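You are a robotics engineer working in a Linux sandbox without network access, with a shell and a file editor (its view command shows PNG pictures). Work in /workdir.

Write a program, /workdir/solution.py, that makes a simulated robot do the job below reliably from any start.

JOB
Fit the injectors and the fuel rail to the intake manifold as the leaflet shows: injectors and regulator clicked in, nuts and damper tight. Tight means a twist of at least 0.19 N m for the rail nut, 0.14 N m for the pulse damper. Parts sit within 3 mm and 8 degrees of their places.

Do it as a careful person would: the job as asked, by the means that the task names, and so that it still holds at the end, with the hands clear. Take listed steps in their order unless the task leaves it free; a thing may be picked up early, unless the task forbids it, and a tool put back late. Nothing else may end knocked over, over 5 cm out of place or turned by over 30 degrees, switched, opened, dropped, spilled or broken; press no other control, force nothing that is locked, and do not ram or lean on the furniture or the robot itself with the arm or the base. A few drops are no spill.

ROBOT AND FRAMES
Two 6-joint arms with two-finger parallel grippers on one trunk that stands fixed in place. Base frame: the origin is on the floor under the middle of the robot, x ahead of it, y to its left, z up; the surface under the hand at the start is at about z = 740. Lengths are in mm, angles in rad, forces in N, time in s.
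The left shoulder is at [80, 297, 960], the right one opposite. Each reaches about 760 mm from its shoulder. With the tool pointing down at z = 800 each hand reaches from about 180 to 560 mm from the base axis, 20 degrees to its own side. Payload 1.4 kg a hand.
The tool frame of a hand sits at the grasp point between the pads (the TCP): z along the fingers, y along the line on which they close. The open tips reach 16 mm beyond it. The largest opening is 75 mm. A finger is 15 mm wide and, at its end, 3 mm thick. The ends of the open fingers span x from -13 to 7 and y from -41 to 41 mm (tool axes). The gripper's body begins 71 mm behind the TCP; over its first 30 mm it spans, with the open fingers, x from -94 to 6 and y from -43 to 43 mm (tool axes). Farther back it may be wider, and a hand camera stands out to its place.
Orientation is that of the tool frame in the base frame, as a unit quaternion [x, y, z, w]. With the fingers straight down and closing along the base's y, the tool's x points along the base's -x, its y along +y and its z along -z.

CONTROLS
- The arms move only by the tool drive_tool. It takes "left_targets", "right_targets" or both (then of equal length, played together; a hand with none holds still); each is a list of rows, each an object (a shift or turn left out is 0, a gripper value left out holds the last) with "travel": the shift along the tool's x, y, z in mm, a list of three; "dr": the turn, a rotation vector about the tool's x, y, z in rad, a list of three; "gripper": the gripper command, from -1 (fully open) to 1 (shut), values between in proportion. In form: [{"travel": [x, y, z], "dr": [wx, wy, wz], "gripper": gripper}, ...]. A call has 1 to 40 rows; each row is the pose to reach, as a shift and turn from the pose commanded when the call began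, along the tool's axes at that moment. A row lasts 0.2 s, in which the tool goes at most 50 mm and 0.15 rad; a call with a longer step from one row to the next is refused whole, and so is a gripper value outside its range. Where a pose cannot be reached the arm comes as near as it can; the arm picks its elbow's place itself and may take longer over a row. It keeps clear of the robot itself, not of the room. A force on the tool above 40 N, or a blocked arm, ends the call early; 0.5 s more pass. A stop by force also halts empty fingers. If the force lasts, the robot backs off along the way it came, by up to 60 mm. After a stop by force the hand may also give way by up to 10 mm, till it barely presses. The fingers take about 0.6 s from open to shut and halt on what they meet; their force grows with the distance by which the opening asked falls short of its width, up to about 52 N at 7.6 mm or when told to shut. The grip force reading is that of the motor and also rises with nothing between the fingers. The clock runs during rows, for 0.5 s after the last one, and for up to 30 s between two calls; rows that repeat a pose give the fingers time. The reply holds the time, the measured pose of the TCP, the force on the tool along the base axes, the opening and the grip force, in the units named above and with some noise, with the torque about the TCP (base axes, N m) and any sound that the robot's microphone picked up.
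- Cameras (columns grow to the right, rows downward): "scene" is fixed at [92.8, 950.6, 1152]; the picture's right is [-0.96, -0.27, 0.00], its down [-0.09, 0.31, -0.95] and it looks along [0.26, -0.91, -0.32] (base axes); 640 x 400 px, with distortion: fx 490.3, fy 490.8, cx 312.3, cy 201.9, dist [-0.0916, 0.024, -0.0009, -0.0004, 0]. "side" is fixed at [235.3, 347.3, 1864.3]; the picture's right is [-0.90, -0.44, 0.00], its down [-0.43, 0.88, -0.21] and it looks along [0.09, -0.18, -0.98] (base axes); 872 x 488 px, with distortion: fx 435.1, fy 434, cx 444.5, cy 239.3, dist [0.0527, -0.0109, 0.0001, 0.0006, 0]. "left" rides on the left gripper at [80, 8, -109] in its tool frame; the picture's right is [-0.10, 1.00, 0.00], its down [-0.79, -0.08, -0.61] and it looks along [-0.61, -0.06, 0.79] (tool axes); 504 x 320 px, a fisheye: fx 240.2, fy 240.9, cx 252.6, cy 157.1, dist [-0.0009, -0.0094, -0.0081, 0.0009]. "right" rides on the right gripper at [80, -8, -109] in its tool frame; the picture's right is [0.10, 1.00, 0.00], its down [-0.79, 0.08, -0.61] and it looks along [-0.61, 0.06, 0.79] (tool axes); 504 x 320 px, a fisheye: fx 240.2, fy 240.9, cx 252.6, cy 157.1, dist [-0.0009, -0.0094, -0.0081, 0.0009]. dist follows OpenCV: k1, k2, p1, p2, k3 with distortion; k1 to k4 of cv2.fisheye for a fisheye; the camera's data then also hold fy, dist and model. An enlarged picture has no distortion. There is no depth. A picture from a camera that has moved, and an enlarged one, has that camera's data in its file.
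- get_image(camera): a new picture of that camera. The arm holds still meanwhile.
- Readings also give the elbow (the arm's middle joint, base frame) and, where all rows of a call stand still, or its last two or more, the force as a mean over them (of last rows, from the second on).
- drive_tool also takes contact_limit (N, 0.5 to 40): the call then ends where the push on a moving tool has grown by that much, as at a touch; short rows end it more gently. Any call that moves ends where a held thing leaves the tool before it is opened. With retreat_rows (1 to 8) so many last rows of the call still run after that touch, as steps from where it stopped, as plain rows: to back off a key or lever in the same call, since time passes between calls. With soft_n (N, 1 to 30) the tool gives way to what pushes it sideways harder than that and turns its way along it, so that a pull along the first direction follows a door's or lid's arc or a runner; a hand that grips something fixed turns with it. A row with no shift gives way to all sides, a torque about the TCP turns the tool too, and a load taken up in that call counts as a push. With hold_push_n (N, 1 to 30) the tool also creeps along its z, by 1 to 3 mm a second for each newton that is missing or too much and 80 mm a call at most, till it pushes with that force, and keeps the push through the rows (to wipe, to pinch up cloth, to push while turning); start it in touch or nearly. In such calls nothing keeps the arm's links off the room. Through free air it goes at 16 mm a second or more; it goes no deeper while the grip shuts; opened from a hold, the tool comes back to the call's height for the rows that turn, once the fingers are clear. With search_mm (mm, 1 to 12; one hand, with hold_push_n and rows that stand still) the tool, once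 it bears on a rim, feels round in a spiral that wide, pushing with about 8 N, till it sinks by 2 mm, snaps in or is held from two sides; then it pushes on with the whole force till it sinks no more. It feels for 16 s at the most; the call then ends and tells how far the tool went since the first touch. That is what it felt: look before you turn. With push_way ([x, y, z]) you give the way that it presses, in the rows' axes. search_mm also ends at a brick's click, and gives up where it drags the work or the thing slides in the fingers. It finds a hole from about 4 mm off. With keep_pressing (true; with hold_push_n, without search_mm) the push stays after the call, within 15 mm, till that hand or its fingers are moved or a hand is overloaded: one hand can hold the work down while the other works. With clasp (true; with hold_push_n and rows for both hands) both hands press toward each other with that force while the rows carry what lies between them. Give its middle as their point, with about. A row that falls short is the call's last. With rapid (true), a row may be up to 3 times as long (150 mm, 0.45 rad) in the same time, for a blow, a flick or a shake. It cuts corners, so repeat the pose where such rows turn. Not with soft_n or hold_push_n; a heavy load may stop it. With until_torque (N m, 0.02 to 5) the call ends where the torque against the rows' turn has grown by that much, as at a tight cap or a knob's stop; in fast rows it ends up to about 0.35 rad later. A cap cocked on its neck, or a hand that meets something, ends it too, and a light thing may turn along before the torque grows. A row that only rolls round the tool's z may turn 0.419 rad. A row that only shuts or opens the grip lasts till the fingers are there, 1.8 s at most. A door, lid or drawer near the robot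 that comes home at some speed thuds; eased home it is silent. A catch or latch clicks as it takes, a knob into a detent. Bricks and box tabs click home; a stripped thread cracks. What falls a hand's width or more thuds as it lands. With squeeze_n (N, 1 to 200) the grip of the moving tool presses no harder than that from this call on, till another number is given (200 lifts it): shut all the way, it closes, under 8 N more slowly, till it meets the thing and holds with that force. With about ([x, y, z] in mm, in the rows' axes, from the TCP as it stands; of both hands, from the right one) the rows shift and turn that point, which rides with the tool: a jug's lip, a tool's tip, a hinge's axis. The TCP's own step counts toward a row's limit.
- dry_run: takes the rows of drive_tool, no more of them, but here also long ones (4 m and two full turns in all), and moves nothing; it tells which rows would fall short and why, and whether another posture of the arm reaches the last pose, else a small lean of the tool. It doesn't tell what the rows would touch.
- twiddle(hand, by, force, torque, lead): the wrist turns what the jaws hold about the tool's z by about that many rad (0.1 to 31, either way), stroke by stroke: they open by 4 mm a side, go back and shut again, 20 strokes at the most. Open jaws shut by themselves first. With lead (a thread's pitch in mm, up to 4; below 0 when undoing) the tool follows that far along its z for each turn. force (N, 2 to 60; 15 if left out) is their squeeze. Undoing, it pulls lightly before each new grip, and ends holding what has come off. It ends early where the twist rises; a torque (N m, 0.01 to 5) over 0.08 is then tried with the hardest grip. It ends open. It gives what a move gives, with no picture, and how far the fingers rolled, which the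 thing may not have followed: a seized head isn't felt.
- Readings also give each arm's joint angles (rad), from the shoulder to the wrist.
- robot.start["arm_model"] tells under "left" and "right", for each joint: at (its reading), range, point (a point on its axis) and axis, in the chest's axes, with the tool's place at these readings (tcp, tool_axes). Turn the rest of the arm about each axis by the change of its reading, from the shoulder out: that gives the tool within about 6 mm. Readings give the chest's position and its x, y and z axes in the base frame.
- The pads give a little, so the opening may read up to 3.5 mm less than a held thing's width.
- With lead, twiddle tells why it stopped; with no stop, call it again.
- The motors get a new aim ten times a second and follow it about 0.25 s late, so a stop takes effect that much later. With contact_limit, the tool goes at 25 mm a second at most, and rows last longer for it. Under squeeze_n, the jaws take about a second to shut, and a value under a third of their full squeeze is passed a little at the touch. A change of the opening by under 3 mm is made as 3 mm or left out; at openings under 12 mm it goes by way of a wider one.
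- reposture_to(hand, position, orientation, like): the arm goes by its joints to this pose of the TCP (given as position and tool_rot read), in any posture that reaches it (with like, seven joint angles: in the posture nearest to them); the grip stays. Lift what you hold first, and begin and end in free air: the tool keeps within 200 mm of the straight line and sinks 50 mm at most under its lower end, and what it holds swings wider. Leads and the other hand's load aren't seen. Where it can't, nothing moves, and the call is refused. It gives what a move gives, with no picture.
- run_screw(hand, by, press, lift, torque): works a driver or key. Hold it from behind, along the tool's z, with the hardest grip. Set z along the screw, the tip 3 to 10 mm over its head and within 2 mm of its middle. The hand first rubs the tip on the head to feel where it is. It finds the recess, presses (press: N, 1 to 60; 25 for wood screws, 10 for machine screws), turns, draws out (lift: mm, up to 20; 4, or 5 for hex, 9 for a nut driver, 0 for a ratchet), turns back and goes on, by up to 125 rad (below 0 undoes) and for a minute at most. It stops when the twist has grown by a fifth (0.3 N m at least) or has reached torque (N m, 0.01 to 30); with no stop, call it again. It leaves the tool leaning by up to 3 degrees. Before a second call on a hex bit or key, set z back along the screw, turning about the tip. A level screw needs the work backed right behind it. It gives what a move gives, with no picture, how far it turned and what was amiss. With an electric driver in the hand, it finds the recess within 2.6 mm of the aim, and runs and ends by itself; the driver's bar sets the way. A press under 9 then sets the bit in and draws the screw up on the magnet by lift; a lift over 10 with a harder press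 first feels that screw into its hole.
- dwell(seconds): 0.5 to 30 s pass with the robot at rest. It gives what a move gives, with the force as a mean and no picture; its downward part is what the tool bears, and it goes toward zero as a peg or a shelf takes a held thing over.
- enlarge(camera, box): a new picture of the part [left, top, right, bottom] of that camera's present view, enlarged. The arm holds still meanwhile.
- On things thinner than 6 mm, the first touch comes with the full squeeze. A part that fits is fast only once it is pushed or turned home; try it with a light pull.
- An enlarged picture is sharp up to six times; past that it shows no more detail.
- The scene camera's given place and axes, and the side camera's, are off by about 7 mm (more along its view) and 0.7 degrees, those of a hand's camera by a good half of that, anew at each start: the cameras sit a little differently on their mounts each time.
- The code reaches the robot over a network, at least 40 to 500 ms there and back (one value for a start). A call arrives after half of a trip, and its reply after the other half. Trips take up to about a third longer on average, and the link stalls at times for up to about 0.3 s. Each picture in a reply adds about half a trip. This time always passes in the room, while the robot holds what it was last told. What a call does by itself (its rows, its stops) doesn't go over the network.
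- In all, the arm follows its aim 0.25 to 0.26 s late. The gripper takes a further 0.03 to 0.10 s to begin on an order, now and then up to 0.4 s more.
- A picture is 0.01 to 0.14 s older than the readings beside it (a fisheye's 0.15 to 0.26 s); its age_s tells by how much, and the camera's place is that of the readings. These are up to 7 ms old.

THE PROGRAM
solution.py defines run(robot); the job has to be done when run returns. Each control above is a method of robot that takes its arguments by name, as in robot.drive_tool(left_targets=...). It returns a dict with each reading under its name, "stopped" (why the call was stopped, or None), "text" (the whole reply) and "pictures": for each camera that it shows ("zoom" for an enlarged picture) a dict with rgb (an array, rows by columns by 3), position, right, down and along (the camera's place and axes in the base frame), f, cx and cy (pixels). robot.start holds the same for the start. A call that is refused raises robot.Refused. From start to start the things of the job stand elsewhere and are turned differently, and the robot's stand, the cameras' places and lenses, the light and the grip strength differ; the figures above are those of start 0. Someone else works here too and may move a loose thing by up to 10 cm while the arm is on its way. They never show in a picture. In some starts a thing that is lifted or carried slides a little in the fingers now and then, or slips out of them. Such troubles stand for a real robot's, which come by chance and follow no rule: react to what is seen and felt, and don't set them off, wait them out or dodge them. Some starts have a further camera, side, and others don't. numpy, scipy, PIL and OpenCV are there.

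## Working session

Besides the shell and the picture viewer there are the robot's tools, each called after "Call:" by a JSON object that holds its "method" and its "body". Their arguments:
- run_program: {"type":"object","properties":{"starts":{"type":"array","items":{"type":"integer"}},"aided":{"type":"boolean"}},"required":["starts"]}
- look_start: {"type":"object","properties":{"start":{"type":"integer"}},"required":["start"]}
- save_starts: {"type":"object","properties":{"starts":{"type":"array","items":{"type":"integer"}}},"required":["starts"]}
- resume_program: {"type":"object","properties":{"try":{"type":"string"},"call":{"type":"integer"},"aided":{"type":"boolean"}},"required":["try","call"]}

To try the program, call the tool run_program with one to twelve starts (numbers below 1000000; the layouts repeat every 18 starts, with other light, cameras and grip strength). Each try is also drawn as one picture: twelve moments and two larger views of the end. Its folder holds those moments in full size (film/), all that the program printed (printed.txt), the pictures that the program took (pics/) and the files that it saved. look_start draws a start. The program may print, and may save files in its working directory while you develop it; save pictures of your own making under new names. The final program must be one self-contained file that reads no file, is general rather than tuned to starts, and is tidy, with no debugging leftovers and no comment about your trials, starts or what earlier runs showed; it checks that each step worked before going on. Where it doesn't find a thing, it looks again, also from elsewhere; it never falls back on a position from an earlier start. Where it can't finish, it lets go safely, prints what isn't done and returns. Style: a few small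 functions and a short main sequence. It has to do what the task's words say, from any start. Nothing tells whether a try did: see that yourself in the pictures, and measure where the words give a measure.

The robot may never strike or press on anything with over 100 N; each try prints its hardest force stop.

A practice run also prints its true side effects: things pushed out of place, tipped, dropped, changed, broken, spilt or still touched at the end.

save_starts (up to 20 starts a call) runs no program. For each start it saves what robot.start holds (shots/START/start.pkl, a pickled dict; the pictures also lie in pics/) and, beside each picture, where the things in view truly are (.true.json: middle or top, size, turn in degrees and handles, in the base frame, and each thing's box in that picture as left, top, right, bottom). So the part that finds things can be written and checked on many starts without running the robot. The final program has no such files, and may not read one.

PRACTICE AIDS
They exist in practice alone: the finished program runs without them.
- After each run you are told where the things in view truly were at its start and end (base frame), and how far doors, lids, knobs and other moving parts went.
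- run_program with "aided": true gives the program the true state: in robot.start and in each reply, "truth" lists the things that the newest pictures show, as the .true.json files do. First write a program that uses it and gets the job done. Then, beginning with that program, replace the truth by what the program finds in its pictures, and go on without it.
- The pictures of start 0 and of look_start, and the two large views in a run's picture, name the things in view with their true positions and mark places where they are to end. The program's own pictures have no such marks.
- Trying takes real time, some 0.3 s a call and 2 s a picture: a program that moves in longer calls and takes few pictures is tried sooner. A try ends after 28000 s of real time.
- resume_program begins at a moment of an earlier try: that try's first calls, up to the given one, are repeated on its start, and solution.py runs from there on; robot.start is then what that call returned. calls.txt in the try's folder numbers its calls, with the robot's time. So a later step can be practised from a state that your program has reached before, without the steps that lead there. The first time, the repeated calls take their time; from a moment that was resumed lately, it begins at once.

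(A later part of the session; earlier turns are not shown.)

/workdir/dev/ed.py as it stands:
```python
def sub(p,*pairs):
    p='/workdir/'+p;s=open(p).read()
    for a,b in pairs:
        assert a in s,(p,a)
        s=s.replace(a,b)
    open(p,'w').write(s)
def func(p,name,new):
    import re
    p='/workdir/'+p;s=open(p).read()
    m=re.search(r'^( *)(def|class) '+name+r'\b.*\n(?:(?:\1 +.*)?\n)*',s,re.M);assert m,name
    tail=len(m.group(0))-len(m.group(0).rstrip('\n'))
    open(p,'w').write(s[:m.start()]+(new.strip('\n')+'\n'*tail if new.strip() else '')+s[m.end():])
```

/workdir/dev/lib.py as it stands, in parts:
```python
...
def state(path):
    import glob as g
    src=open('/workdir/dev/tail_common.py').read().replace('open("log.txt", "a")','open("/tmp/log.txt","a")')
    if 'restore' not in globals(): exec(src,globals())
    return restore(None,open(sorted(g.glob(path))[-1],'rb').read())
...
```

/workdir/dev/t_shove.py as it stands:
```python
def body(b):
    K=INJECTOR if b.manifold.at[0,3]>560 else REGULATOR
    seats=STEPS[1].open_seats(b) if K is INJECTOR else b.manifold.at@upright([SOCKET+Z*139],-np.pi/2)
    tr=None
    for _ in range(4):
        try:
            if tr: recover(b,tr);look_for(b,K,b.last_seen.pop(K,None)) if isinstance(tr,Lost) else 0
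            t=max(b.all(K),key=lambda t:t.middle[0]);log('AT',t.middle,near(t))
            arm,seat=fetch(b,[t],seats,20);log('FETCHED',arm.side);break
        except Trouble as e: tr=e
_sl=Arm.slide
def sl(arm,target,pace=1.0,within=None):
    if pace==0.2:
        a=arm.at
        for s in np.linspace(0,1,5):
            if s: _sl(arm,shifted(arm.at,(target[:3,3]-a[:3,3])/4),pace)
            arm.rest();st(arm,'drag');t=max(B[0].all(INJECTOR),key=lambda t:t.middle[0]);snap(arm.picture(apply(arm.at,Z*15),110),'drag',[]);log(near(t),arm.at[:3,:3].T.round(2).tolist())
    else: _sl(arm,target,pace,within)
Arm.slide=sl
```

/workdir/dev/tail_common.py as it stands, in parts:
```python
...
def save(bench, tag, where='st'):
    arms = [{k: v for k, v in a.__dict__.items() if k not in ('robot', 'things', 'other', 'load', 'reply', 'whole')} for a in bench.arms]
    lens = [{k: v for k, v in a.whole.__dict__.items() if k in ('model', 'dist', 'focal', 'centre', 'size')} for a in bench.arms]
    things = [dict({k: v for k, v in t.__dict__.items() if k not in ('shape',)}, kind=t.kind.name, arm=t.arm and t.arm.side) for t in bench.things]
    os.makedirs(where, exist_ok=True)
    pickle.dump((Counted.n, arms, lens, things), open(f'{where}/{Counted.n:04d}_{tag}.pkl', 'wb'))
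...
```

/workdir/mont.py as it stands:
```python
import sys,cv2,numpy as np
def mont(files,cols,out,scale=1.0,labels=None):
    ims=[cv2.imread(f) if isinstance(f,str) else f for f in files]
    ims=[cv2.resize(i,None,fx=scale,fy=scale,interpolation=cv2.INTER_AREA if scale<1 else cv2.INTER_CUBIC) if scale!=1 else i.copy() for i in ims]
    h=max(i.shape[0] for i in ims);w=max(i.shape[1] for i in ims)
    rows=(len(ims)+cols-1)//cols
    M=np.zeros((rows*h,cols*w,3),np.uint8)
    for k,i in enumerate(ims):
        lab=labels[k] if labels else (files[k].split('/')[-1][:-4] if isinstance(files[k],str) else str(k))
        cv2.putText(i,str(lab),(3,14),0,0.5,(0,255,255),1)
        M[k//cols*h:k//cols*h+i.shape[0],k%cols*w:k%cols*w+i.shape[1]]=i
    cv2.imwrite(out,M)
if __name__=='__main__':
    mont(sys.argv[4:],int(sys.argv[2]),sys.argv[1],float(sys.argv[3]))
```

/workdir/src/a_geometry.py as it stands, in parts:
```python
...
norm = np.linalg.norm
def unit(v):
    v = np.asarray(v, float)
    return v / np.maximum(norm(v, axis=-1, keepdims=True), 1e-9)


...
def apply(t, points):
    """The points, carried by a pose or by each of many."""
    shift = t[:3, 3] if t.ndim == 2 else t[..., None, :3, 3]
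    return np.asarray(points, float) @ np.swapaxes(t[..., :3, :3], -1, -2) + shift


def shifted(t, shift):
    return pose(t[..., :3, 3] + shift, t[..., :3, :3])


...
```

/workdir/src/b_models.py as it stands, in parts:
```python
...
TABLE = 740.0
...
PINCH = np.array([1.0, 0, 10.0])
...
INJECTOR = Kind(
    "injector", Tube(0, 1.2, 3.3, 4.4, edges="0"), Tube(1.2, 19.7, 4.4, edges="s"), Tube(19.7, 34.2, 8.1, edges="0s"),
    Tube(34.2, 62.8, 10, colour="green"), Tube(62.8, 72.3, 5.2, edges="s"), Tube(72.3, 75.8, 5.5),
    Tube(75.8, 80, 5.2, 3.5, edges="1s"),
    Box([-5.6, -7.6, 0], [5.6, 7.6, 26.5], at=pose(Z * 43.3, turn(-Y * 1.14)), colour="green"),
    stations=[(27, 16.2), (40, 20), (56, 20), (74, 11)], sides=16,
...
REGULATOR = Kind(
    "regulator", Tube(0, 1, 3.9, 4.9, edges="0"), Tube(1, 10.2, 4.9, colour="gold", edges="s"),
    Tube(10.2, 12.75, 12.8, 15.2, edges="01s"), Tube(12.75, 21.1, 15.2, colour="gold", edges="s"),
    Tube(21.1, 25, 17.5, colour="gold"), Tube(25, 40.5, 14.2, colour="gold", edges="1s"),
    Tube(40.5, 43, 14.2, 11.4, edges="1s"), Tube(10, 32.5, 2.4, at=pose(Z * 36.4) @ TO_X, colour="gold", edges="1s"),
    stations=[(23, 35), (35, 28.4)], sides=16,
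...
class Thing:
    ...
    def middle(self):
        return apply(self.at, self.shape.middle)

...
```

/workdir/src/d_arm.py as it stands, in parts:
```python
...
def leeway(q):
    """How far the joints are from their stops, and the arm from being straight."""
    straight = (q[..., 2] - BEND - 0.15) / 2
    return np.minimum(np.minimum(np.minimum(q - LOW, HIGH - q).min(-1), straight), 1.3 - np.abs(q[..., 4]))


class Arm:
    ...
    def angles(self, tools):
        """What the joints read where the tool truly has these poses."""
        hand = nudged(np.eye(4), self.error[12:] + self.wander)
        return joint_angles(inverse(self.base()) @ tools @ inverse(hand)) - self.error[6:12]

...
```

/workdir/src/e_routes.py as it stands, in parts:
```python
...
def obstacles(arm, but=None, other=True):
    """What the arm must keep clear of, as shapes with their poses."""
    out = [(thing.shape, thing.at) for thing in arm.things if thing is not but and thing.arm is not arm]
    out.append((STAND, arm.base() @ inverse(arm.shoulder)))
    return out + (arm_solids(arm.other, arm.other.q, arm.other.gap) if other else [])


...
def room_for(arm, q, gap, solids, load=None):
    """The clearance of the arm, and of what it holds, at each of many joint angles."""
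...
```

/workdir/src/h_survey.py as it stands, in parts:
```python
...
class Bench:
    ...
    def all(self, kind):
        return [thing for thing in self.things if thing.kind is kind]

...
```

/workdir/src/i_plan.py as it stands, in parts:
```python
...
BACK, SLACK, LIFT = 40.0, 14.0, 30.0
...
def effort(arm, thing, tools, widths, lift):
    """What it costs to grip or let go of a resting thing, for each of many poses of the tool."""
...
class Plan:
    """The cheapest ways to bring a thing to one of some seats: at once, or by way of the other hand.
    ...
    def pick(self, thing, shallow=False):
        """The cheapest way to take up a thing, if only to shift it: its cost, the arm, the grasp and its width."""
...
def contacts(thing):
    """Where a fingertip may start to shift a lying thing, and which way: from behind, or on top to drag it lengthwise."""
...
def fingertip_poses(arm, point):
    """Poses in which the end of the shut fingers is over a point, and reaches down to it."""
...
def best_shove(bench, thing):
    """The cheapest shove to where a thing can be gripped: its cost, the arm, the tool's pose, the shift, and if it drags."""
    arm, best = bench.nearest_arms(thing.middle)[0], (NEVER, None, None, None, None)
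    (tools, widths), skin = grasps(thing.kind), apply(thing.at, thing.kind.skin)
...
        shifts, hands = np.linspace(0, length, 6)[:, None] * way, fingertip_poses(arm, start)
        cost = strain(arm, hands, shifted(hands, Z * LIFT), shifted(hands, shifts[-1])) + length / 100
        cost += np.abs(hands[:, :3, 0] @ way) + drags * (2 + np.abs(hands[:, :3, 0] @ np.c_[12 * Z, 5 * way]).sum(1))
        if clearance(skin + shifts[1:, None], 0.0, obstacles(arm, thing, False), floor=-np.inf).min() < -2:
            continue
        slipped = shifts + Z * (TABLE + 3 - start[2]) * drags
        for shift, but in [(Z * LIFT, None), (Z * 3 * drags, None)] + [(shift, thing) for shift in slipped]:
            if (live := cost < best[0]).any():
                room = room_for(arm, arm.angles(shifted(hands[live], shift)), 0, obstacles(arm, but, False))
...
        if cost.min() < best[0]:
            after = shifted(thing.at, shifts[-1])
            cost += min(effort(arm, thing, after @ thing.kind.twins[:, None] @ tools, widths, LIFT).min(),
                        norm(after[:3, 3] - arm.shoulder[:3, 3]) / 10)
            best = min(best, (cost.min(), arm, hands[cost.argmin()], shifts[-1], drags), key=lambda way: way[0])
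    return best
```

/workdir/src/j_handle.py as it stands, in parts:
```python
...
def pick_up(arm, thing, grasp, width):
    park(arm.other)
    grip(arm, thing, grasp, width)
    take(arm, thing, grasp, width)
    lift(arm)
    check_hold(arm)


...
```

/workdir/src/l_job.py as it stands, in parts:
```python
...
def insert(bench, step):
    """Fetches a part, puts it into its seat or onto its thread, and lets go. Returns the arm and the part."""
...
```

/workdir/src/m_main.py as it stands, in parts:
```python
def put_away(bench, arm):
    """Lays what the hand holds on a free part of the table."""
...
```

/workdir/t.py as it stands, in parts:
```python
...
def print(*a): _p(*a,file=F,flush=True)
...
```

Call:
{"method": "resume_program", "body": {"try": "runs/043_start20", "call": 128, "aided": true}}

```text
start 20: the program ran to its end; ended at 292 s after 62 calls; force stops 0; side effects: none; picture: runs/047_start20/film.png
truly, at the start (base frame, mm): injector seal middle [490.0, 398.0, 772.0], turned -90.0 degrees; injector seal middle [514.0, 366.0, 772.0], turned -90.0 degrees; injector seal middle [490.0, 334.0, 772.0], turned -90.0 degrees; injector seal middle [514.0, 302.0, 772.0], turned -90.0 degrees; rail spacer middle [492.0, -224.0, 783.0], turned -90.0 degrees; rail spacer middle [492.0, -274.0, 783.0], turned -90.0 degrees; fuel rail middle [451.0, 80.0, 777.0], turned -95.0 degrees; fuel injector middle [666.0, 481.0, 749.0], turned 76.0 degrees; fuel injector middle [802.0, 445.0, 749.0], turned -67.0 degrees; fuel injector middle [528.0, 233.0, 760.0], turned 72.0 degrees; fuel injector middle [427.0, 424.0, 749.0], turned -8.0 degrees; rail nut middle [552.0, -224.0, 771.0], turned -90.0 degrees; rail nut middle [552.0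, -274.0, 771.0], turned -90.0 degrees; pressure regulator middle [413.0, -177.0, 758.0], turned -179.0 degrees; pulse damper middle [522.0, -317.0, 781.0], turned -90.0 degrees; fittings board middle [567.0, -269.0, 753.0], turned -90.0 degrees
truly, at the end (base frame, mm): injector seal middle [490.0, 398.0, 772.0], turned -90.0 degrees; injector seal middle [514.0, 366.0, 772.0], turned -90.0 degrees; injector seal middle [490.0, 334.0, 772.0], turned -90.0 degrees; injector seal middle [514.0, 302.0, 772.0], turned -90.0 degrees; rail spacer middle [492.0, -224.0, 783.0], turned -90.0 degrees; rail spacer middle [492.0, -274.0, 783.0], turned -90.0 degrees; fuel rail middle [451.0, 80.0, 777.0], turned -95.0 degrees; fuel injector middle [666.0, 481.0, 749.0], turned 76.0 degrees; fuel injector middle [798.0, 469.0, 749.0], turned -67.0 degrees; fuel injector middle [528.0, 233.0, 760.0], turned 72.0 degrees; fuel injector middle [427.0, 424.0, 749.0], turned -8.0 degrees; rail nut middle [552.0, -224.0, 771.0], turned -90.0 degrees; rail nut middle [552.0, -274.0, 771.0], turned -90.0 degrees; pressure regulator middle [413.0, -177.0, 758.0], turned -179.0 degrees; pulse damper middle [522.0, -317.0, 781.0], turned -90.0 degrees; injector rack middle [575.0, 350.0, 753.0], turned -90.0 degrees
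```

```bash
cd /workdir; r=$(ls runs | tail -1); sed -E 's/ <(body|fetch|follow_)//g; s/\[\[.*//' runs/$r/log.txt | cut -c1-150 | head -64; python3 mont.py /tmp/m.png 5 0.6 $(ls runs/$r/ov/*drag* | head -10)
```

```text
[ 128     0] AT [804.53 445.35 754.09] true [802.0, 445.0, 749.0] -67.0 90
[ 128     7] SHOVE [804.53 445.35 754.09] 89.9699412469615 [ 0. 40.  0.] False
[ 132    13]   look left injector 0.56 moved [ 7.7  2.9 -0.6] [269.2 418.9  14.8] z[-0.93 -0.36 -0.02] x[-0.36  0.93  0.07]
[ 134    14]     drag l F [ 1.8  0.4 -0.4] gap 0.0 [230.4 368.6  22.8]
[ 135    15] true [802.0, 445.0, 749.0] -68.0 90 
[ 137    16]     drag l F [ 0.7 -0.9  0.2] gap 0.0 [229.9 377.7  24. ]
[ 138    16] true [802.0, 449.0, 749.0] -67.0 90 
[ 140    17]     drag l F [-2.4 -1.3  2.1] gap 0.0 [230.3 388.3  24.7]
[ 141    17] true [802.0, 455.0, 749.0] -68.0 90 
[ 143    18]     drag l F [ 1.4  0.  -0.1] gap 0.0 [230.6 399.9  25.5]
[ 144    19] true [802.0, 465.0, 749.0] -67.0 90 
[ 146    20]     drag l F [-1.1 -0.6  1.5] gap 0.0 [228.9 409.2  25.2]
[ 147    21] true [799.0, 469.0, 749.0] -67.0 90 
[ 148    21] TROUBLE the injector has been shifted  <shove
[ 152    22] recovered None
[ 152    22] LOOK_FOR injector [812.25 488.24 753.49]
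[ 162    33] inspect injector [796. 474. 751.] 0.54 [258.6 439.1  14.1] z[-0.93 -0.38 -0.  ] x[-0.38  0.92  0.11]
[ 162    33] AT [802.07 467.8  753.18] true [798.0, 469.0, 749.0] -67.0 90
[ 162    35] SHOVE [802.07 467.8  753.18] inf None None
[ 162    35] TROUBLE the injector is out of reach  <shove
[ 166    37] recovered None
[ 166    37] LOOK_FOR injector [802.07 467.8  753.18]
[ 176    44] inspect injector [796. 473. 751.] 0.59 [257.1 441.4  15. ] z[-0.93 -0.38 -0.  ] x[-0.38  0.92  0.09]
[ 176    44] AT [800.55 470.09 754.25] true [798.0, 469.0, 749.0] -67.0 90
[ 176    47] SHOVE [800.55 470.09 754.25] inf None None
[ 176    47] TROUBLE the injector is out of reach  <shove
[ 180    49] recovered None
[ 180    49] LOOK_FOR injector [800.55 470.09 754.25]
[ 190    59] inspect injector [795. 473. 751.] 0.54 [259.7 441.7  14. ] z[-0.92 -0.38 -0.  ] x[-0.38  0.92  0.11]
[ 190    59] AT [803.22 470.34 753.01] true [798.0, 469.0, 749.0] -67.0 90
[ 190    61] SHOVE [803.22 470.34 753.01] inf None None
```

```bash
cd /workdir; cat > /tmp/e.py <<'E'
import sys;sys.path.insert(0,'dev')
from ed import *
sub('src/i_plan.py',('''        slipped = shifts + Z * (TABLE + 3 - start[2]) * drags
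        for shift, but in [(Z * LIFT, None), (Z * 3 * drags, None)] + [(shift, thing) for shift in slipped]:
''','''        for shift, but in [(Z * LIFT, None), (Z * 3 * drags, None)] + [(shift - Z * 8 * drags, thing) for shift in shifts]:
'''),('''            after = shifted(thing.at, shifts[-1])
            cost += min(effort(arm, thing, after @ thing.kind.twins[:, None] @ tools, widths, LIFT).min(),
                        norm(after[:3, 3] - arm.shoulder[:3, 3]) / 10)
''','''            after = shifted(thing.at, shifts[-1]) @ thing.kind.twins[:, None] @ tools
            cost += min(effort(arm, thing, after, widths, LIFT).min(), 50 + shifts[-1] @ unit(start - arm.shoulder[:3, 3]) / 3)
'''))
sub('dev/t_shove.py',('''    tr=None
''','''    tr=None
    if K is INJECTOR:
        t=sorted(b.all(K),key=lambda t:t.middle[0])[-2]
        c,arm,g,w=Plan(b,t,seats,30).pick(t);pick_up(arm,t,g,w);put_away(b,arm);save(b,'cleared')
'''))
E
python3 /tmp/e.py; cat > /tmp/a.py <<'E'
import sys;sys.path.insert(0,'dev')
from lib import *
import lib,time
for pat,k in (('runs/043_start28/st/1797_trouble.pkl',REGULATOR),('runs/043_start28/st/*survey*',REGULATOR),('runs/043_start20/st/2317_trouble.pkl',INJECTOR),('runs/043_start20/st/*survey*',INJECTOR)):
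  b=state(pat);t=max(b.all(k),key=lambda t:t.middle[0]);t0=time.time()
  c,arm,T,sh,dr=best_shove(b,t)
  print(t.middle.round(),f'{time.time()-t0:.1f}s',c)
  if arm: print('  ',arm.side,sh.round(),dr,'z',T[:3,2].round(2),'y',T[:3,1].round(2),apply(T,PINCH).round(),arm.angles(T).round(2),leeway(arm.angles(T)))
E
OMP_NUM_THREADS=1 python3 /tmp/a.py
```

```text
[ 699. -214.  757.] 13.3s 10.89695925007756
   right [  -0. -110.    0.] False z [ 0.46 -0.06 -0.89] y [0.89 0.06 0.46] [ 697. -186.  766.] [0.15 1.26 0.73 0.65 0.12 1.67] 0.17140828331182995
[ 696. -214.  757.] 12.8s 52.59811632670488
   right [  -0. -110.    0.] False z [ 0.41  0.21 -0.89] y [-0.9  -0.06 -0.43] [ 694. -184.  767.] [ 0.22  1.3   0.62  0.7  -0.11 -1.4 ] 0.11500173904413312
[802. 449. 753.] 1.2s inf
[805. 445. 754.] 1.1s 58.78870463011007
   left [ 0. 40.  0.] False z [ 0.84  0.41 -0.36] y [-0.46  0.18 -0.87] [800. 418. 763.] [ 0.14  1.54  0.69 -0.23 -0.3  -1.35] 0.14884022854593298
```

```bash
cd /workdir; cat > /tmp/a.py <<'E'
import sys;sys.path.insert(0,'dev')
from lib import *
import lib,time
b=state('runs/043_start20/st/2317_trouble.pkl');t=max(b.all(INJECTOR),key=lambda t:t.middle[0]);arm=b.arms[0]
print([(x.kind.name,x.middle.round()) for x in b.things if x.middle[1]>250])
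for start,way,drags in contacts(t):
    if not drags or way[0]>0: continue
    H=fingertip_poses(arm,start)
    e=np.min([leeway(arm.angles(x)) for x in (H,shifted(H,Z*30),shifted(H,way*40))],0);ok=np.flatnonzero(e>0.0)
    R=np.array([room_for(arm,arm.angles(shifted(H[ok],s)),0,obstacles(arm,but,False)) for s,but in ((Z*30,None),(Z*3,None),(0*Z,t),(-8*Z,t),(way*40,t),(way*40-8*Z,t))]).T
    print(start.round(),len(ok))
    for j in np.argsort(-R[:,[0,2,4]].min(1))[:4]: print('  ',e[ok[j]].round(2),R[j].round(1),'x',H[ok[j],:3,0].round(2),'z',H[ok[j],:3,2].round(2))
E
OMP_NUM_THREADS=1 python3 /tmp/a.py
```

```text
[('seal board', array([575., 349., 754.])), ('rail rest', array([596., 609., 757.])), ('injector', array([802., 449., 753.]))]
[796. 455. 764.] 61
   0.08 [25.   2.7 -0.3 -8.3 -0.6 -8.3] x [-0.12  0.86 -0.5 ] z [ 0.93 -0.09 -0.36]
   0.03 [25.   3.3 11.5  7.1 -2.7 -7.5] x [ 0.5  -0.87  0.03] z [ 0.77  0.43 -0.47]
   0.11 [ 25.    4.1  10.2   2.4  -4.9 -11.2] x [-0.04  0.94 -0.34] z [ 0.93 -0.09 -0.36]
   0.05 [24.9  3.2  8.  -0.  -5.4 -5.5] x [ 0.14 -0.98 -0.16] z [ 0.91  0.19 -0.36]
[792. 453. 764.] 95
   0.04 [25.   4.1 16.   9.7  4.7 -3. ] x [-0.08  0.94 -0.32] z [ 0.88 -0.08 -0.47]
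   0.13 [25.   2.7 -0.3 -8.3 -2.4 -8.3] x [-0.12  0.86 -0.5 ] z [ 0.93 -0.09 -0.36]
   0.07 [25.   3.1  9.2  2.4 -2.5 -8.2] x [ 0.01  0.99 -0.15] z [ 0.88 -0.08 -0.47]
   0.06 [25.   2.3 -0.7 -8.7 -4.8 -8.7] x [ 0.3  -0.93  0.2 ] z [ 0.86  0.18 -0.47]
[787. 451. 764.] 115
   0.04 [25.   4.4 16.2  8.2  3.1 -4.2] x [-0.17  0.86 -0.48] z [ 0.88 -0.08 -0.47]
   0.1 [25.   4.1 14.   6.7  3.  -3. ] x [-0.08  0.94 -0.32] z [ 0.88 -0.08 -0.47]
   0.04 [25.   3.  11.2  3.2 -0.1 -8.1] x [ 0.59 -0.79  0.19] z [ 0.72  0.4  -0.57]
   0.0 [13.2  0.  -0.4 -8.4 -0.4 -8.4] x [ 0.14  0.85 -0.5 ] z [ 0.86 -0.36 -0.36]
```

```bash
cd /workdir; ls; wc -l src/*.py; ls runs | tail -30; cat build.sh; cat res2.sh
```

```text
__pycache__
base.py
build.sh
dev
kin.py
mont.py
pics
res.sh
res2.sh
runs
shots
solution.py
src
start0
t.py
   251 src/a_geometry.py
   156 src/b_models.py
   138 src/c_view.py
   204 src/d_arm.py
   156 src/e_routes.py
   156 src/f_sight.py
   165 src/g_find.py
   216 src/h_survey.py
   201 src/i_plan.py
   211 src/j_handle.py
    74 src/k_screw.py
   172 src/l_job.py
    92 src/m_main.py
  2192 total
035_start1
036_start0
036_start1
036_start10
036_start11
036_start14
036_start3
036_start4
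036_start5
036_start6
036_start7
036_start8
036_start9
037_start7
037_start9
038_start9
039_start9
040_start11
041_start9
042_start11
043_start20
043_start21
043_start22
043_start23
043_start26
043_start28
044_start20
045_start28
046_start20
047_start20
#!/bin/bash
cd /workdir
if [ -n "$1" ]; then cat src/*.py dev/tail_common.py "$@" > solution.py; else cat src/*.py > solution.py; fi
python3 -m py_compile solution.py && wc -l solution.py
#!/bin/bash
# res2.sh tail state1 state2 ...   (several states, told apart by the robot's time)
cd /workdir; tail=$1; shift
python3 - "$@" > /tmp/blob.py <<'P'
import base64,sys,glob,os
print('BLOBS={')
for g in sys.argv[1:]:
    f=sorted(glob.glob(g))[-1];n=int(os.path.basename(f)[:4]);run=f.split('/st/')[0]
    t=[float(l.split()[1]) for l in open(run+'/calls.txt') if l.split()[0]==str(n)][0]
    print(f'{t}:{base64.b64encode(open(f,"rb").read())!r},');print(run,n,t,file=sys.stderr)
print('}')
P
./build.sh /tmp/blob.py dev/trace.py $tail
```

```bash
cd /workdir; cat src/i_plan.py
```

```text
# ---------------------------------------------------------------- choosing grips

BACK, SLACK, LIFT = 40.0, 14.0, 30.0
PASSING, SHIFTING, NEVER = 4.0, 100.0, np.inf


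@functools.lru_cache(maxsize=None)
def hand_shape(width):
    """The hand with its fingers anywhere between gripping a width and standing open round it."""
    return Shape(*fingers(width), *fingers(width + SLACK / 2)[:4], *fingers(width + SLACK), *HAND_BODY)


@functools.lru_cache(maxsize=None)
def grasps(kind, shallow=False):
    """The tool's poses, in a thing's frame, in which the fingers can grip it, and the widths that they grip.

    Shallow grasps come in finer steps, and their fingertips reach only just past the thing's spine.
    """
    tilts = np.arange(-20, 21, 2 - shallow) * 0.15 if kind.sides > 1 or shallow else np.arange(-1, 10) * 0.15
    sides, tools, widths = spun(48 if shallow and kind.sides > 4 else kind.sides), [], []
    for (height, width), side, tilt in itertools.product(kind.stations, sides, tilts):
        out = shallow * np.sign(tilt) * (5.5 * abs(np.sin(tilt)) + 6 * abs(np.cos(tilt)) - 3.5)
        tool = kind.spine @ side @ pose([-out, 0, height], DOWN @ turn(-Y * tilt)) @ pose(-PINCH)
        if hand_shape(width).distance(apply(inverse(tool), kind.skin), 1).min() > -0.4:
            tools.append(tool)
            widths.append(width)
    return np.array(tools), np.array(widths, float)


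def strain(arm, *stages):
    """What it costs the arm to take the tool through some poses, or many alternatives; more near where it had a mishap."""
    ease = np.min([leeway(arm.angles(tools)) for tools in stages], 0)
    cost = np.where(ease > 0.05, 0.12 / np.maximum(ease, 0.05), NEVER)
    for mishap in arm.mishaps:
        cost += 8 * np.exp(-(((stages[0] - mishap) / [0.4, 0.4, 0.4, 50]) ** 2).sum((-1, -2)))
    return cost


def effort(arm, thing, tools, widths, lift):
    """What it costs to grip or let go of a resting thing, for each of many poses of the tool."""
    stages = [tools, tools @ pose(-Z * BACK), shifted(tools, Z * lift)]
    cost, widths = strain(arm, *stages), np.broadcast_to(widths, tools.shape[:-2])
    solids, room = obstacles(arm, thing, False), np.full(cost.shape, 25.0)
    for width in np.unique(widths):
        for stage, gap in zip([tools] + stages, np.round([width, width + SLACK, width + SLACK, width])):
            live = (cost < NEVER) & (widths == width) & (room > -1)
            if live.any():
                room[live] = np.minimum(room[live], room_for(arm, arm.angles(stage[live]), gap, solids))
    lean = np.arccos(np.clip(-tools[..., 2, 2], -1, 1))
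    return np.where(room > -1, cost + 5 / (np.maximum(room, -1) + 2) + lean ** 2, NEVER)


@functools.lru_cache(maxsize=None)
def meeting_poses():
    """Poses in the air between the arms, in which a thing's middle may change hands."""
    chance = np.random.default_rng(0)
    return pose(chance.uniform([300, -70, 930], [480, 70, 1080], (1200, 3)), Rotation.random(1200, chance).as_matrix())


def meeting_strain(arm, tools):
    """The strain of an arm that meets the other one; it keeps high and to its own side."""
    rear = apply(tools, [[-43, 0, -195], [90, 0, -120]])
    fine = (rear[..., 2].min(-1) > TABLE + 200) & (rear[..., 0, 1] * arm.sign > 40)
    cost = np.full(fine.shape, NEVER)
    cost[fine] = strain(arm, tools[fine], tools[fine] @ pose(-Z * BACK))
    return cost


def handovers(arm, kind, grasp, width):
    """For each grasp of the other arm, the cost of taking over a thing that is held so, and the thing's pose."""
    tools, widths = grasps(kind)
    places = meeting_poses() @ pose(-kind.shape.middle)
    giving = meeting_strain(arm, places @ grasp)
    best = np.argsort(giving)[:150]
    costs = giving[best, None] + meeting_strain(arm.other, places[best, None] @ tools)
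    cost = costs.min(0) + PASSING
    for taken in np.unique(widths):
        live = (cost < NEVER) & (widths == taken)
        for gap in (taken, taken + SLACK):
            hand, needs = hand_points(gap)
            if live.any():
                room = clearance(apply(tools[live], hand), needs, [(hand_shape(width), grasp)], floor=-np.inf)
                cost[live] += np.where(room > 2, 4 / np.maximum(room, 2), NEVER)
            live &= cost < NEVER
    return cost, places[best[costs.argmin(0)]]


def free_spots(bench, thing):
    """Places before the manifold, or on it, where a small thing can stand for the other arm to take."""
    points = apply(bench.manifold.at, grid(range(-150, 1, 15), range(-176, 177, 22), [400]))
    ring = (thing.shape.high[0] + 3) * spun(8)[:, :3, 0]
    levels = ground(bench.things, points[:, None] + ring).reshape(len(points), -1)
    points[:, 2] = levels.max(1)
    others = [(other.shape, other.at) for other in bench.things if other is not thing]
    room = clearance(points[:, None] + grid([0], [0], [30, 60]), 0.0, others, 30)
    cost = np.abs(points[:, 1]) / 50 + points[:, 0] / 100 - room / 4
    return pose([points[i] for i in np.argsort(cost) if np.ptp(levels[i]) < 1 and room[i] > 20][:6])


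class Plan:
    """The cheapest ways to bring a thing to one of some seats: at once, or by way of the other hand.

    A thing that is to be screwed on needs a grip that can turn it by a sweep.
    """

    def __init__(self, bench, thing, seats, lift, sweep=0.0):
        self.bench, self.thing, self.kind, self.lift, self.sweep = bench, thing, thing.kind, lift, sweep
        self.seats = (seats[:, None] @ (spun(24) if len(self.kind.twins) == 6 else self.kind.twins)).reshape(-1, 4, 4)
        self.tools, self.widths = grasps(self.kind)
        self.finish = {arm: self.finishing(arm, self.tools, self.widths).min(0) for arm in bench.arms}
        self.value = dict(self.finish)
        for arm in bench.arms:
            for i in np.argsort(self.finish[arm])[:3]:
                if self.kind.sides > 1 and self.finish[arm][i] < NEVER:
                    further = self.finish[arm][i] + handovers(arm, self.kind, self.tools[i], self.widths[i])[0]
                    self.value[arm.other] = np.minimum(self.value[arm.other], further)

    def finishing(self, arm, tools, widths):
        """For each seat and grasp, the cost of fitting the thing. A soft wrist pushes best from straight over it."""
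        costs = [effort(arm, self.thing, (self.seats @ upright(0 * Z, -a))[:, None] @ tools, widths, self.lift)
                 for a in np.unique([0, self.sweep])]
        wrists = apply(self.seats[:, None] @ tools, [-TCP - 35 * Z])[..., 0, :] - self.seats[:, None, :3, 3]
        return np.max(costs, 0) + (np.arccos(unit(wrists)[..., 2]) / 0.36) ** 3

    def stands(self):
        """Poses in which the thing can be set down, and the cost of going on from there."""
        stands = (free_spots(self.bench, self.thing)[:, None] @ self.kind.twins)
        tools = stands[:, :, None] @ self.tools
        return stands, np.min([effort(arm, self.thing, tools, self.widths, LIFT) + self.finish[arm]
                               for arm in self.bench.arms], (0, 2, 3))

    def passing(self, arm, grasp, width):
        """The cheapest way to a new grip: its cost, the thing's pose, and the other arm's grasp if it takes over."""
        if self.kind.sides > 1:
            cost, places = handovers(arm, self.kind, grasp, width)
            i = (cost + self.value[arm.other]).argmin()
            return cost[i] + self.value[arm.other][i], places[i], i
        stands, onward = self.stands
        cost = effort(arm, self.thing, stands @ grasp, width, LIFT) + onward[:, None] + PASSING
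        return cost.min(), stands.reshape(-1, 4, 4)[cost.argmin()], None

    def pick(self, thing, shallow=False):
        """The cheapest way to take up a thing, if only to shift it: its cost, the arm, the grasp and its width."""
        (tools, widths), options, best = grasps(self.kind, shallow), [], (NEVER, None, None, None)
        for arm in self.bench.arms:
            cost = effort(arm, thing, thing.at @ self.kind.twins[:, None] @ tools, widths, LIFT) + 10 * shallow
            options += [(cost[twin, i], SHIFTING if shallow else min(self.finish[arm][i], SHIFTING), arm, twin, i)
                        for i, twin in enumerate(cost.argmin(0)) if cost[twin, i] < NEVER]
        least = PASSING + min(value.min() for value in self.value.values())
        options.sort(key=lambda option: option[0] + min(option[1], least))
        for count, (cost, onward, arm, twin, i) in enumerate(options):
            if least < min(onward, best[0] - cost) and count < (12 if best[0] < SHIFTING else 40):
                onward = min(onward, self.passing(arm, tools[i], widths[i])[0])
            if cost + onward < best[0]:
                best = cost + onward, arm, self.kind.twins[twin] @ tools[i], widths[i]
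        return best if options or shallow else self.pick(thing, True)


def contacts(thing):
    """Where a fingertip may start to shift a lying thing, and which way: from behind, or on top to drag it lengthwise."""
    points, middle, spine = apply(thing.at, thing.kind.skin), thing.middle, thing.at @ thing.kind.spine
    for way, share in itertools.product(spun(16)[:, :3, 0], (0.3, 0.6)):
        start = middle + way * (((points - middle) @ way).min() - 9)
        yield np.r_[start[:2], points[:, 2].min() + share * np.ptp(points[:, 2])], way, False
    widest = max(width for _, width in thing.kind.stations)
    height = np.mean([height for height, width in thing.kind.stations if width == widest])
    for along, sign in itertools.product((-5, 0, 5), (1, -1)):
        yield apply(spine, Z * (height + along)) + Z * widest / 2, sign * unit(spine[:3, 2] * [1, 1, 0]), True


def fingertip_poses(arm, point):
    """Poses in which the end of the shut fingers is over a point, and reaches down to it."""
    yaw, tilt, roll = grid(np.arange(-0.9, 1, 0.3), np.arange(0, 1.4, 0.12), np.arange(-1.8, 2, 0.2)).T
    rots = turns(Z, yaw + np.arctan2(*(point - arm.shoulder[:3, 3])[1::-1])) @ DOWN @ turns(-Y, tilt) @ turns(Z, roll)
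    corners = apply(pose(rot=rots), grid([-5, 7], [-2.9, 2.9], [15.5]))
    lower = corners[..., 2] < corners[..., 2].min(1, keepdims=True) + 3
    return pose(point - (corners * lower[..., None]).sum(1) / lower.sum(1, keepdims=True), rots)


def best_shove(bench, thing):
    """The cheapest shove to where a thing can be gripped: its cost, the arm, the tool's pose, the shift, and if it drags."""
    arm, best = bench.nearest_arms(thing.middle)[0], (NEVER, None, None, None, None)
    (tools, widths), skin = grasps(thing.kind), apply(thing.at, thing.kind.skin)
    for (start, way, drags), length in itertools.product(contacts(thing), (40, 70, 110)):
        shifts, hands = np.linspace(0, length, 6)[:, None] * way, fingertip_poses(arm, start)
        cost = strain(arm, hands, shifted(hands, Z * LIFT), shifted(hands, shifts[-1])) + length / 100
        cost += np.abs(hands[:, :3, 0] @ way) + drags * (2 + np.abs(hands[:, :3, 0] @ np.c_[12 * Z, 5 * way]).sum(1))
        if clearance(skin + shifts[1:, None], 0.0, obstacles(arm, thing, False), floor=-np.inf).min() < -2:
            continue
        for shift, but in [(Z * LIFT, None), (Z * 3 * drags, None)] + [(shift - Z * 8 * drags, thing) for shift in shifts]:
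            if (live := cost < best[0]).any():
                room = room_for(arm, arm.angles(shifted(hands[live], shift)), 0, obstacles(arm, but, False))
                cost[live] += np.where(room > 0, 2 / (np.maximum(room, 0) + 1), NEVER)
        if cost.min() < best[0]:
            after = shifted(thing.at, shifts[-1]) @ thing.kind.twins[:, None] @ tools
            cost += min(effort(arm, thing, after, widths, LIFT).min(), 50 + shifts[-1] @ unit(start - arm.shoulder[:3, 3]) / 3)
            best = min(best, (cost.min(), arm, hands[cost.argmin()], shifts[-1], drags), key=lambda way: way[0])
    return best
```

```bash
cd /workdir; cat src/j_handle.py
```

```text
# ---------------------------------------------------------------- taking and carrying

def pictures_of(arm, thing):
    arm.rest()
    if thing.kind is RAIL:
        return [arm.picture(), arm.picture(thing.middle, 150)]
    return [arm.picture(thing.middle, 2 * thing.shape.reach + 35)]


def look(arm, thing, doubt):
    """Measures a thing that the hand is about to grip, and which is in doubt by so many mm."""
    views, kind, before = pictures_of(arm, thing), thing.kind, thing.at
    slack = 0.05 if thing.arm or kind in LEANING else 0.012
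    quality, at = refine(views, thing, [doubt] * 3 + [slack, slack, 0.06], [2 * doubt, doubt, 1.2])
    if quality < SEEN + 0.05:
        for shift in grid([-1, 1], [-1, 1], [0]) * doubt * 1.5:
            thing.put(shifted(before, shift))
            quality, at = max((quality, at), refine(views, thing, [doubt] * 3 + [0.08] * 3, [3 * doubt, doubt, 1.2]),
                              key=lambda found: found[0])
    thing.put(at if quality > SEEN - 0.1 else before)
    if quality <= SEEN - 0.1:
        raise Lost(thing)


def grip(arm, thing, grasp, width):
    """Shuts the fingers on a thing, looking at it on the way in."""
    arm.jaws(width + SLACK)
    move(arm, thing.at @ grasp @ pose(-Z * BACK))
    for doubt, back in ((4, 14), (1.5, 0)):
        look(arm, thing, doubt)
        if room_for(arm, arm.angles(thing.at @ grasp)[None], arm.gap, obstacles(arm, thing, False)) < -7:
            raise Trouble(f"there is no room to grip the {thing.kind.name} so")
        arm.slide(thing.at @ grasp @ pose(-Z * back), 0.5, 0.8)
    arm.jaws(0, thing.kind.squeeze)
    if arm.gap > width + 3:
        arm.jaws(width + SLACK)
        arm.slide(arm.at @ pose(-Z * 3))
        arm.jaws(0, thing.kind.squeeze)
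    if not -5 < arm.gap - width < 3:
        raise Trouble(f"the {arm.side} hand did not get the {thing.kind.name}")


def take(arm, thing, grasp, width):
    thing.arm, thing.hold, arm.load, arm.width = arm, inverse(grasp), thing, width


def ease_off(arm):
    arm.push(1)
    arm.drive([arm.angles(shifted(arm.at, Z * 1.5))] * 2)


def let_go(arm, width, rest=None):
    """Opens the fingers and draws the hand back. What it held stays where it is, or comes to a known rest."""
    if arm.load and arm.load.arm is arm:
        arm.load.rest, arm.load.arm = arm.load.at if rest is None else rest, None
    arm.load = None
    arm.jaws(width + SLACK)
    arm.slide(arm.at @ pose(-Z * BACK), 0.6)


def check_hold(arm):
    """Measures how the thing sits in the fingers. From this one side, its distance is hard to tell."""
    thing, views = arm.load, pictures_of(arm, arm.load)
    (axes, spread), before = play_of(thing), thing.hold
    found = [refine(views, thing, np.multiply(spread, [0.3, 0.3, 0.3, 1, 1, 1]), [5, 2.5, 1], thing.at @ axes)]
    if found[0][0] < SEEN and arm.gap > 3:
        for slip in np.random.default_rng(0).normal(0, spread, (14, 6)) * [2, 0, 2, 0, 4, 1]:
            thing.hold = before @ nudged(axes, slip) @ inverse(axes)
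            quality, at = refine(views, thing, spread, [8, 4, 2, 1], thing.at @ axes)
            found.append((quality - 0.05, at))
    quality, at = max(found, key=lambda pair: pair[0])
    thing.hold = inverse(arm.at) @ at
    if arm.gap < 3 or quality < 0.25:
        thing.hold = before
        raise Lost(thing)
    return quality


def lift(arm):
    arm.slide(shifted(arm.at, Z * (LIFT + arm.load.sunk)), 0.4)
    arm.load.sunk = 0.0


def pick_up(arm, thing, grasp, width):
    park(arm.other)
    grip(arm, thing, grasp, width)
    take(arm, thing, grasp, width)
    lift(arm)
    check_hold(arm)


def hand_over(arm, place, grasp, width):
    thing = arm.load
    move(arm, place @ inverse(thing.hold))
    check_hold(arm)
    grip(arm.other, thing, grasp, width)
    take(arm.other, thing, grasp, width)
    let_go(arm, arm.width)
    park(arm)
    check_hold(arm.other)


def feet(kind, at):
    """The lowest points on a thing's upright axes."""
    points = PORTS if kind is RAIL else np.zeros((1, 3))
    return apply(at, points + Z * kind.shape.high[2] * (at[2, 2] < 0))


def marks_on(thing, at):
    """The points of a thing that are to be looked at closely, and how wide."""
    return apply(at, STUDS + Z * 20 if thing.kind is RAIL else [thing.shape.middle]), min(2 * thing.shape.reach + 50, 190)


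def watch(arm, point, thing, tried):
    """Takes the other hand's camera to a side of a thing that has not been tried. Returns the arms that see the thing."""
    if not go_and_see(arm.other, point, 260, 0.55, [(arm.at @ arm.mount)[:3, 3], *tried[-2:]], thing):
        return [arm]
    tried.append((arm.other.at @ arm.other.mount)[:3, 3])
    return [arm, arm.other]


def sight_load(eyes, marks, size, tried):
    """Measures the first arm's load and the manifold together. Returns the arms that have seen them."""
    arm, thing = eyes[0], eyes[0].load
    for _ in range(3):
        views = [view for one in eyes for view in pictures(one, marks, size)]
        if measure(views, thing) < 0.38:
            check_hold(arm)
            eyes = watch(arm, marks.mean(0), thing, tried)
        elif thing.kind.sides > 4 and abs(twist := twist_of(views, thing)) > 0.05:
            thing.hold = thing.hold @ upright(0 * Z, twist)
        else:
            return eyes
    raise Lost(thing)


def line_up(arm, seat, entry, within, host, aside=0 * Z, tried=None):
    """Brings the held thing to just over where it enters its seat on a host. Returns the seat as it has been measured."""
    thing, kind, spot, tried = arm.load, arm.load.kind, apply(inverse(host.at), seat[:3, 3]), [] if tried is None else tried
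    (marks, size), height = marks_on(thing, shifted(seat, Z * entry)), 18 if kind is RAIL else 10
    park(arm.other)
    move(arm, shifted(seat, Z * (entry + height)) @ inverse(thing.hold))
    eyes = watch(arm, np.mean([*feet(kind, seat) + Z * entry, *marks], 0), thing, tried)
    for count in range(12):
        expected = feet(kind, thing.at)
        eyes = sight_load(eyes, marks, size, tried)
        seat = pose(apply(host.at, spot), seat[:3, :3])
        off = feet(kind, thing.at) - feet(kind, seat) - aside
        true = norm(difference(seat, thing.at)[3:]) < 0.05 + 0.005 * count and np.ptp(off[:, 2]) < 3
        if height < 8 and norm(off[:, :2], axis=1).max() < within + 0.1 * count and true:
            park(arm.other)
            return seat
        height = np.clip(1.5 + norm(feet(kind, thing.at) - expected, axis=1).max(), 2.5, height)
        arm.slide(shifted(seat, Z * (entry + height) + aside) @ inverse(thing.hold), 0.5, 0.5)
    raise Trouble(f"the {kind.name} does not come to rest over its place")


def set_down(arm, place):
    line_up(arm, place, 0, 2, arm.things[0])
    arm.push(4, 2)
    ease_off(arm)
    let_go(arm, arm.width)


def shove(bench, thing):
    """Shifts a thing that cannot be gripped where it lies, with the shut fingers."""
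    cost, arm, tool, shift, drags = best_shove(bench, thing)
    if cost == NEVER:
        raise Lost(thing, "is out of reach")
    planned = thing.middle
    park(arm.other)
    arm.jaws(0)
    move(arm, shifted(tool, Z * LIFT))
    with contextlib.suppress(Lost):
        look(arm, thing, 4)
    arm.slide(shifted(tool, thing.middle - planned + Z * 3 * drags), 0.5, 1.5)
    if drags:
        arm.push(3, 2)
    arm.slide(shifted(arm.at, shift), 0.2)
    thing.rest = shifted(thing.rest, shift)
    arm.slide(shifted(arm.at, Z * (LIFT + 20)), 0.5)
    raise Lost(thing, "has been shifted")


def fetch(bench, things, seats, entry, sweep=0.0):
    """Gets one of the things, first those that lie by the seats, into a hand that can fit it. Returns that arm and seat."""
    plan = Plan(bench, things[0], seats, entry + 20, sweep)
    for _ in range(7):
        arm = next((thing.arm for thing in things if thing.arm), None)
        if arm is None:
            (cost, arm, grasp, width), thing = min(
                ((plan.pick(thing), thing) for thing in things),
                key=lambda way: way[0][0] + 3 * min(norm(seats[:, :3, 3] - way[1].middle, axis=1).min(), 100))
            plan.thing, things = thing, [thing]
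            if cost == NEVER:
                shove(bench, thing)
            pick_up(arm, thing, grasp, width)
        grasp = inverse(arm.load.hold)
        costs = plan.finishing(arm, grasp[None], arm.width)[:, 0]
        onward, place, taking = plan.passing(arm, grasp, arm.width) if costs.min() > PASSING else (NEVER, None, None)
        if costs.min() < onward:
            return arm, plan.seats[costs.argmin()]
        if onward == NEVER:
            break
        if taking is None:
            set_down(arm, place)
        else:
            hand_over(arm, place, plan.tools[taking], plan.widths[taking])
    raise Lost(next((thing for thing in things if thing.arm), things[0]), "cannot be brought to its place as it lies")
```

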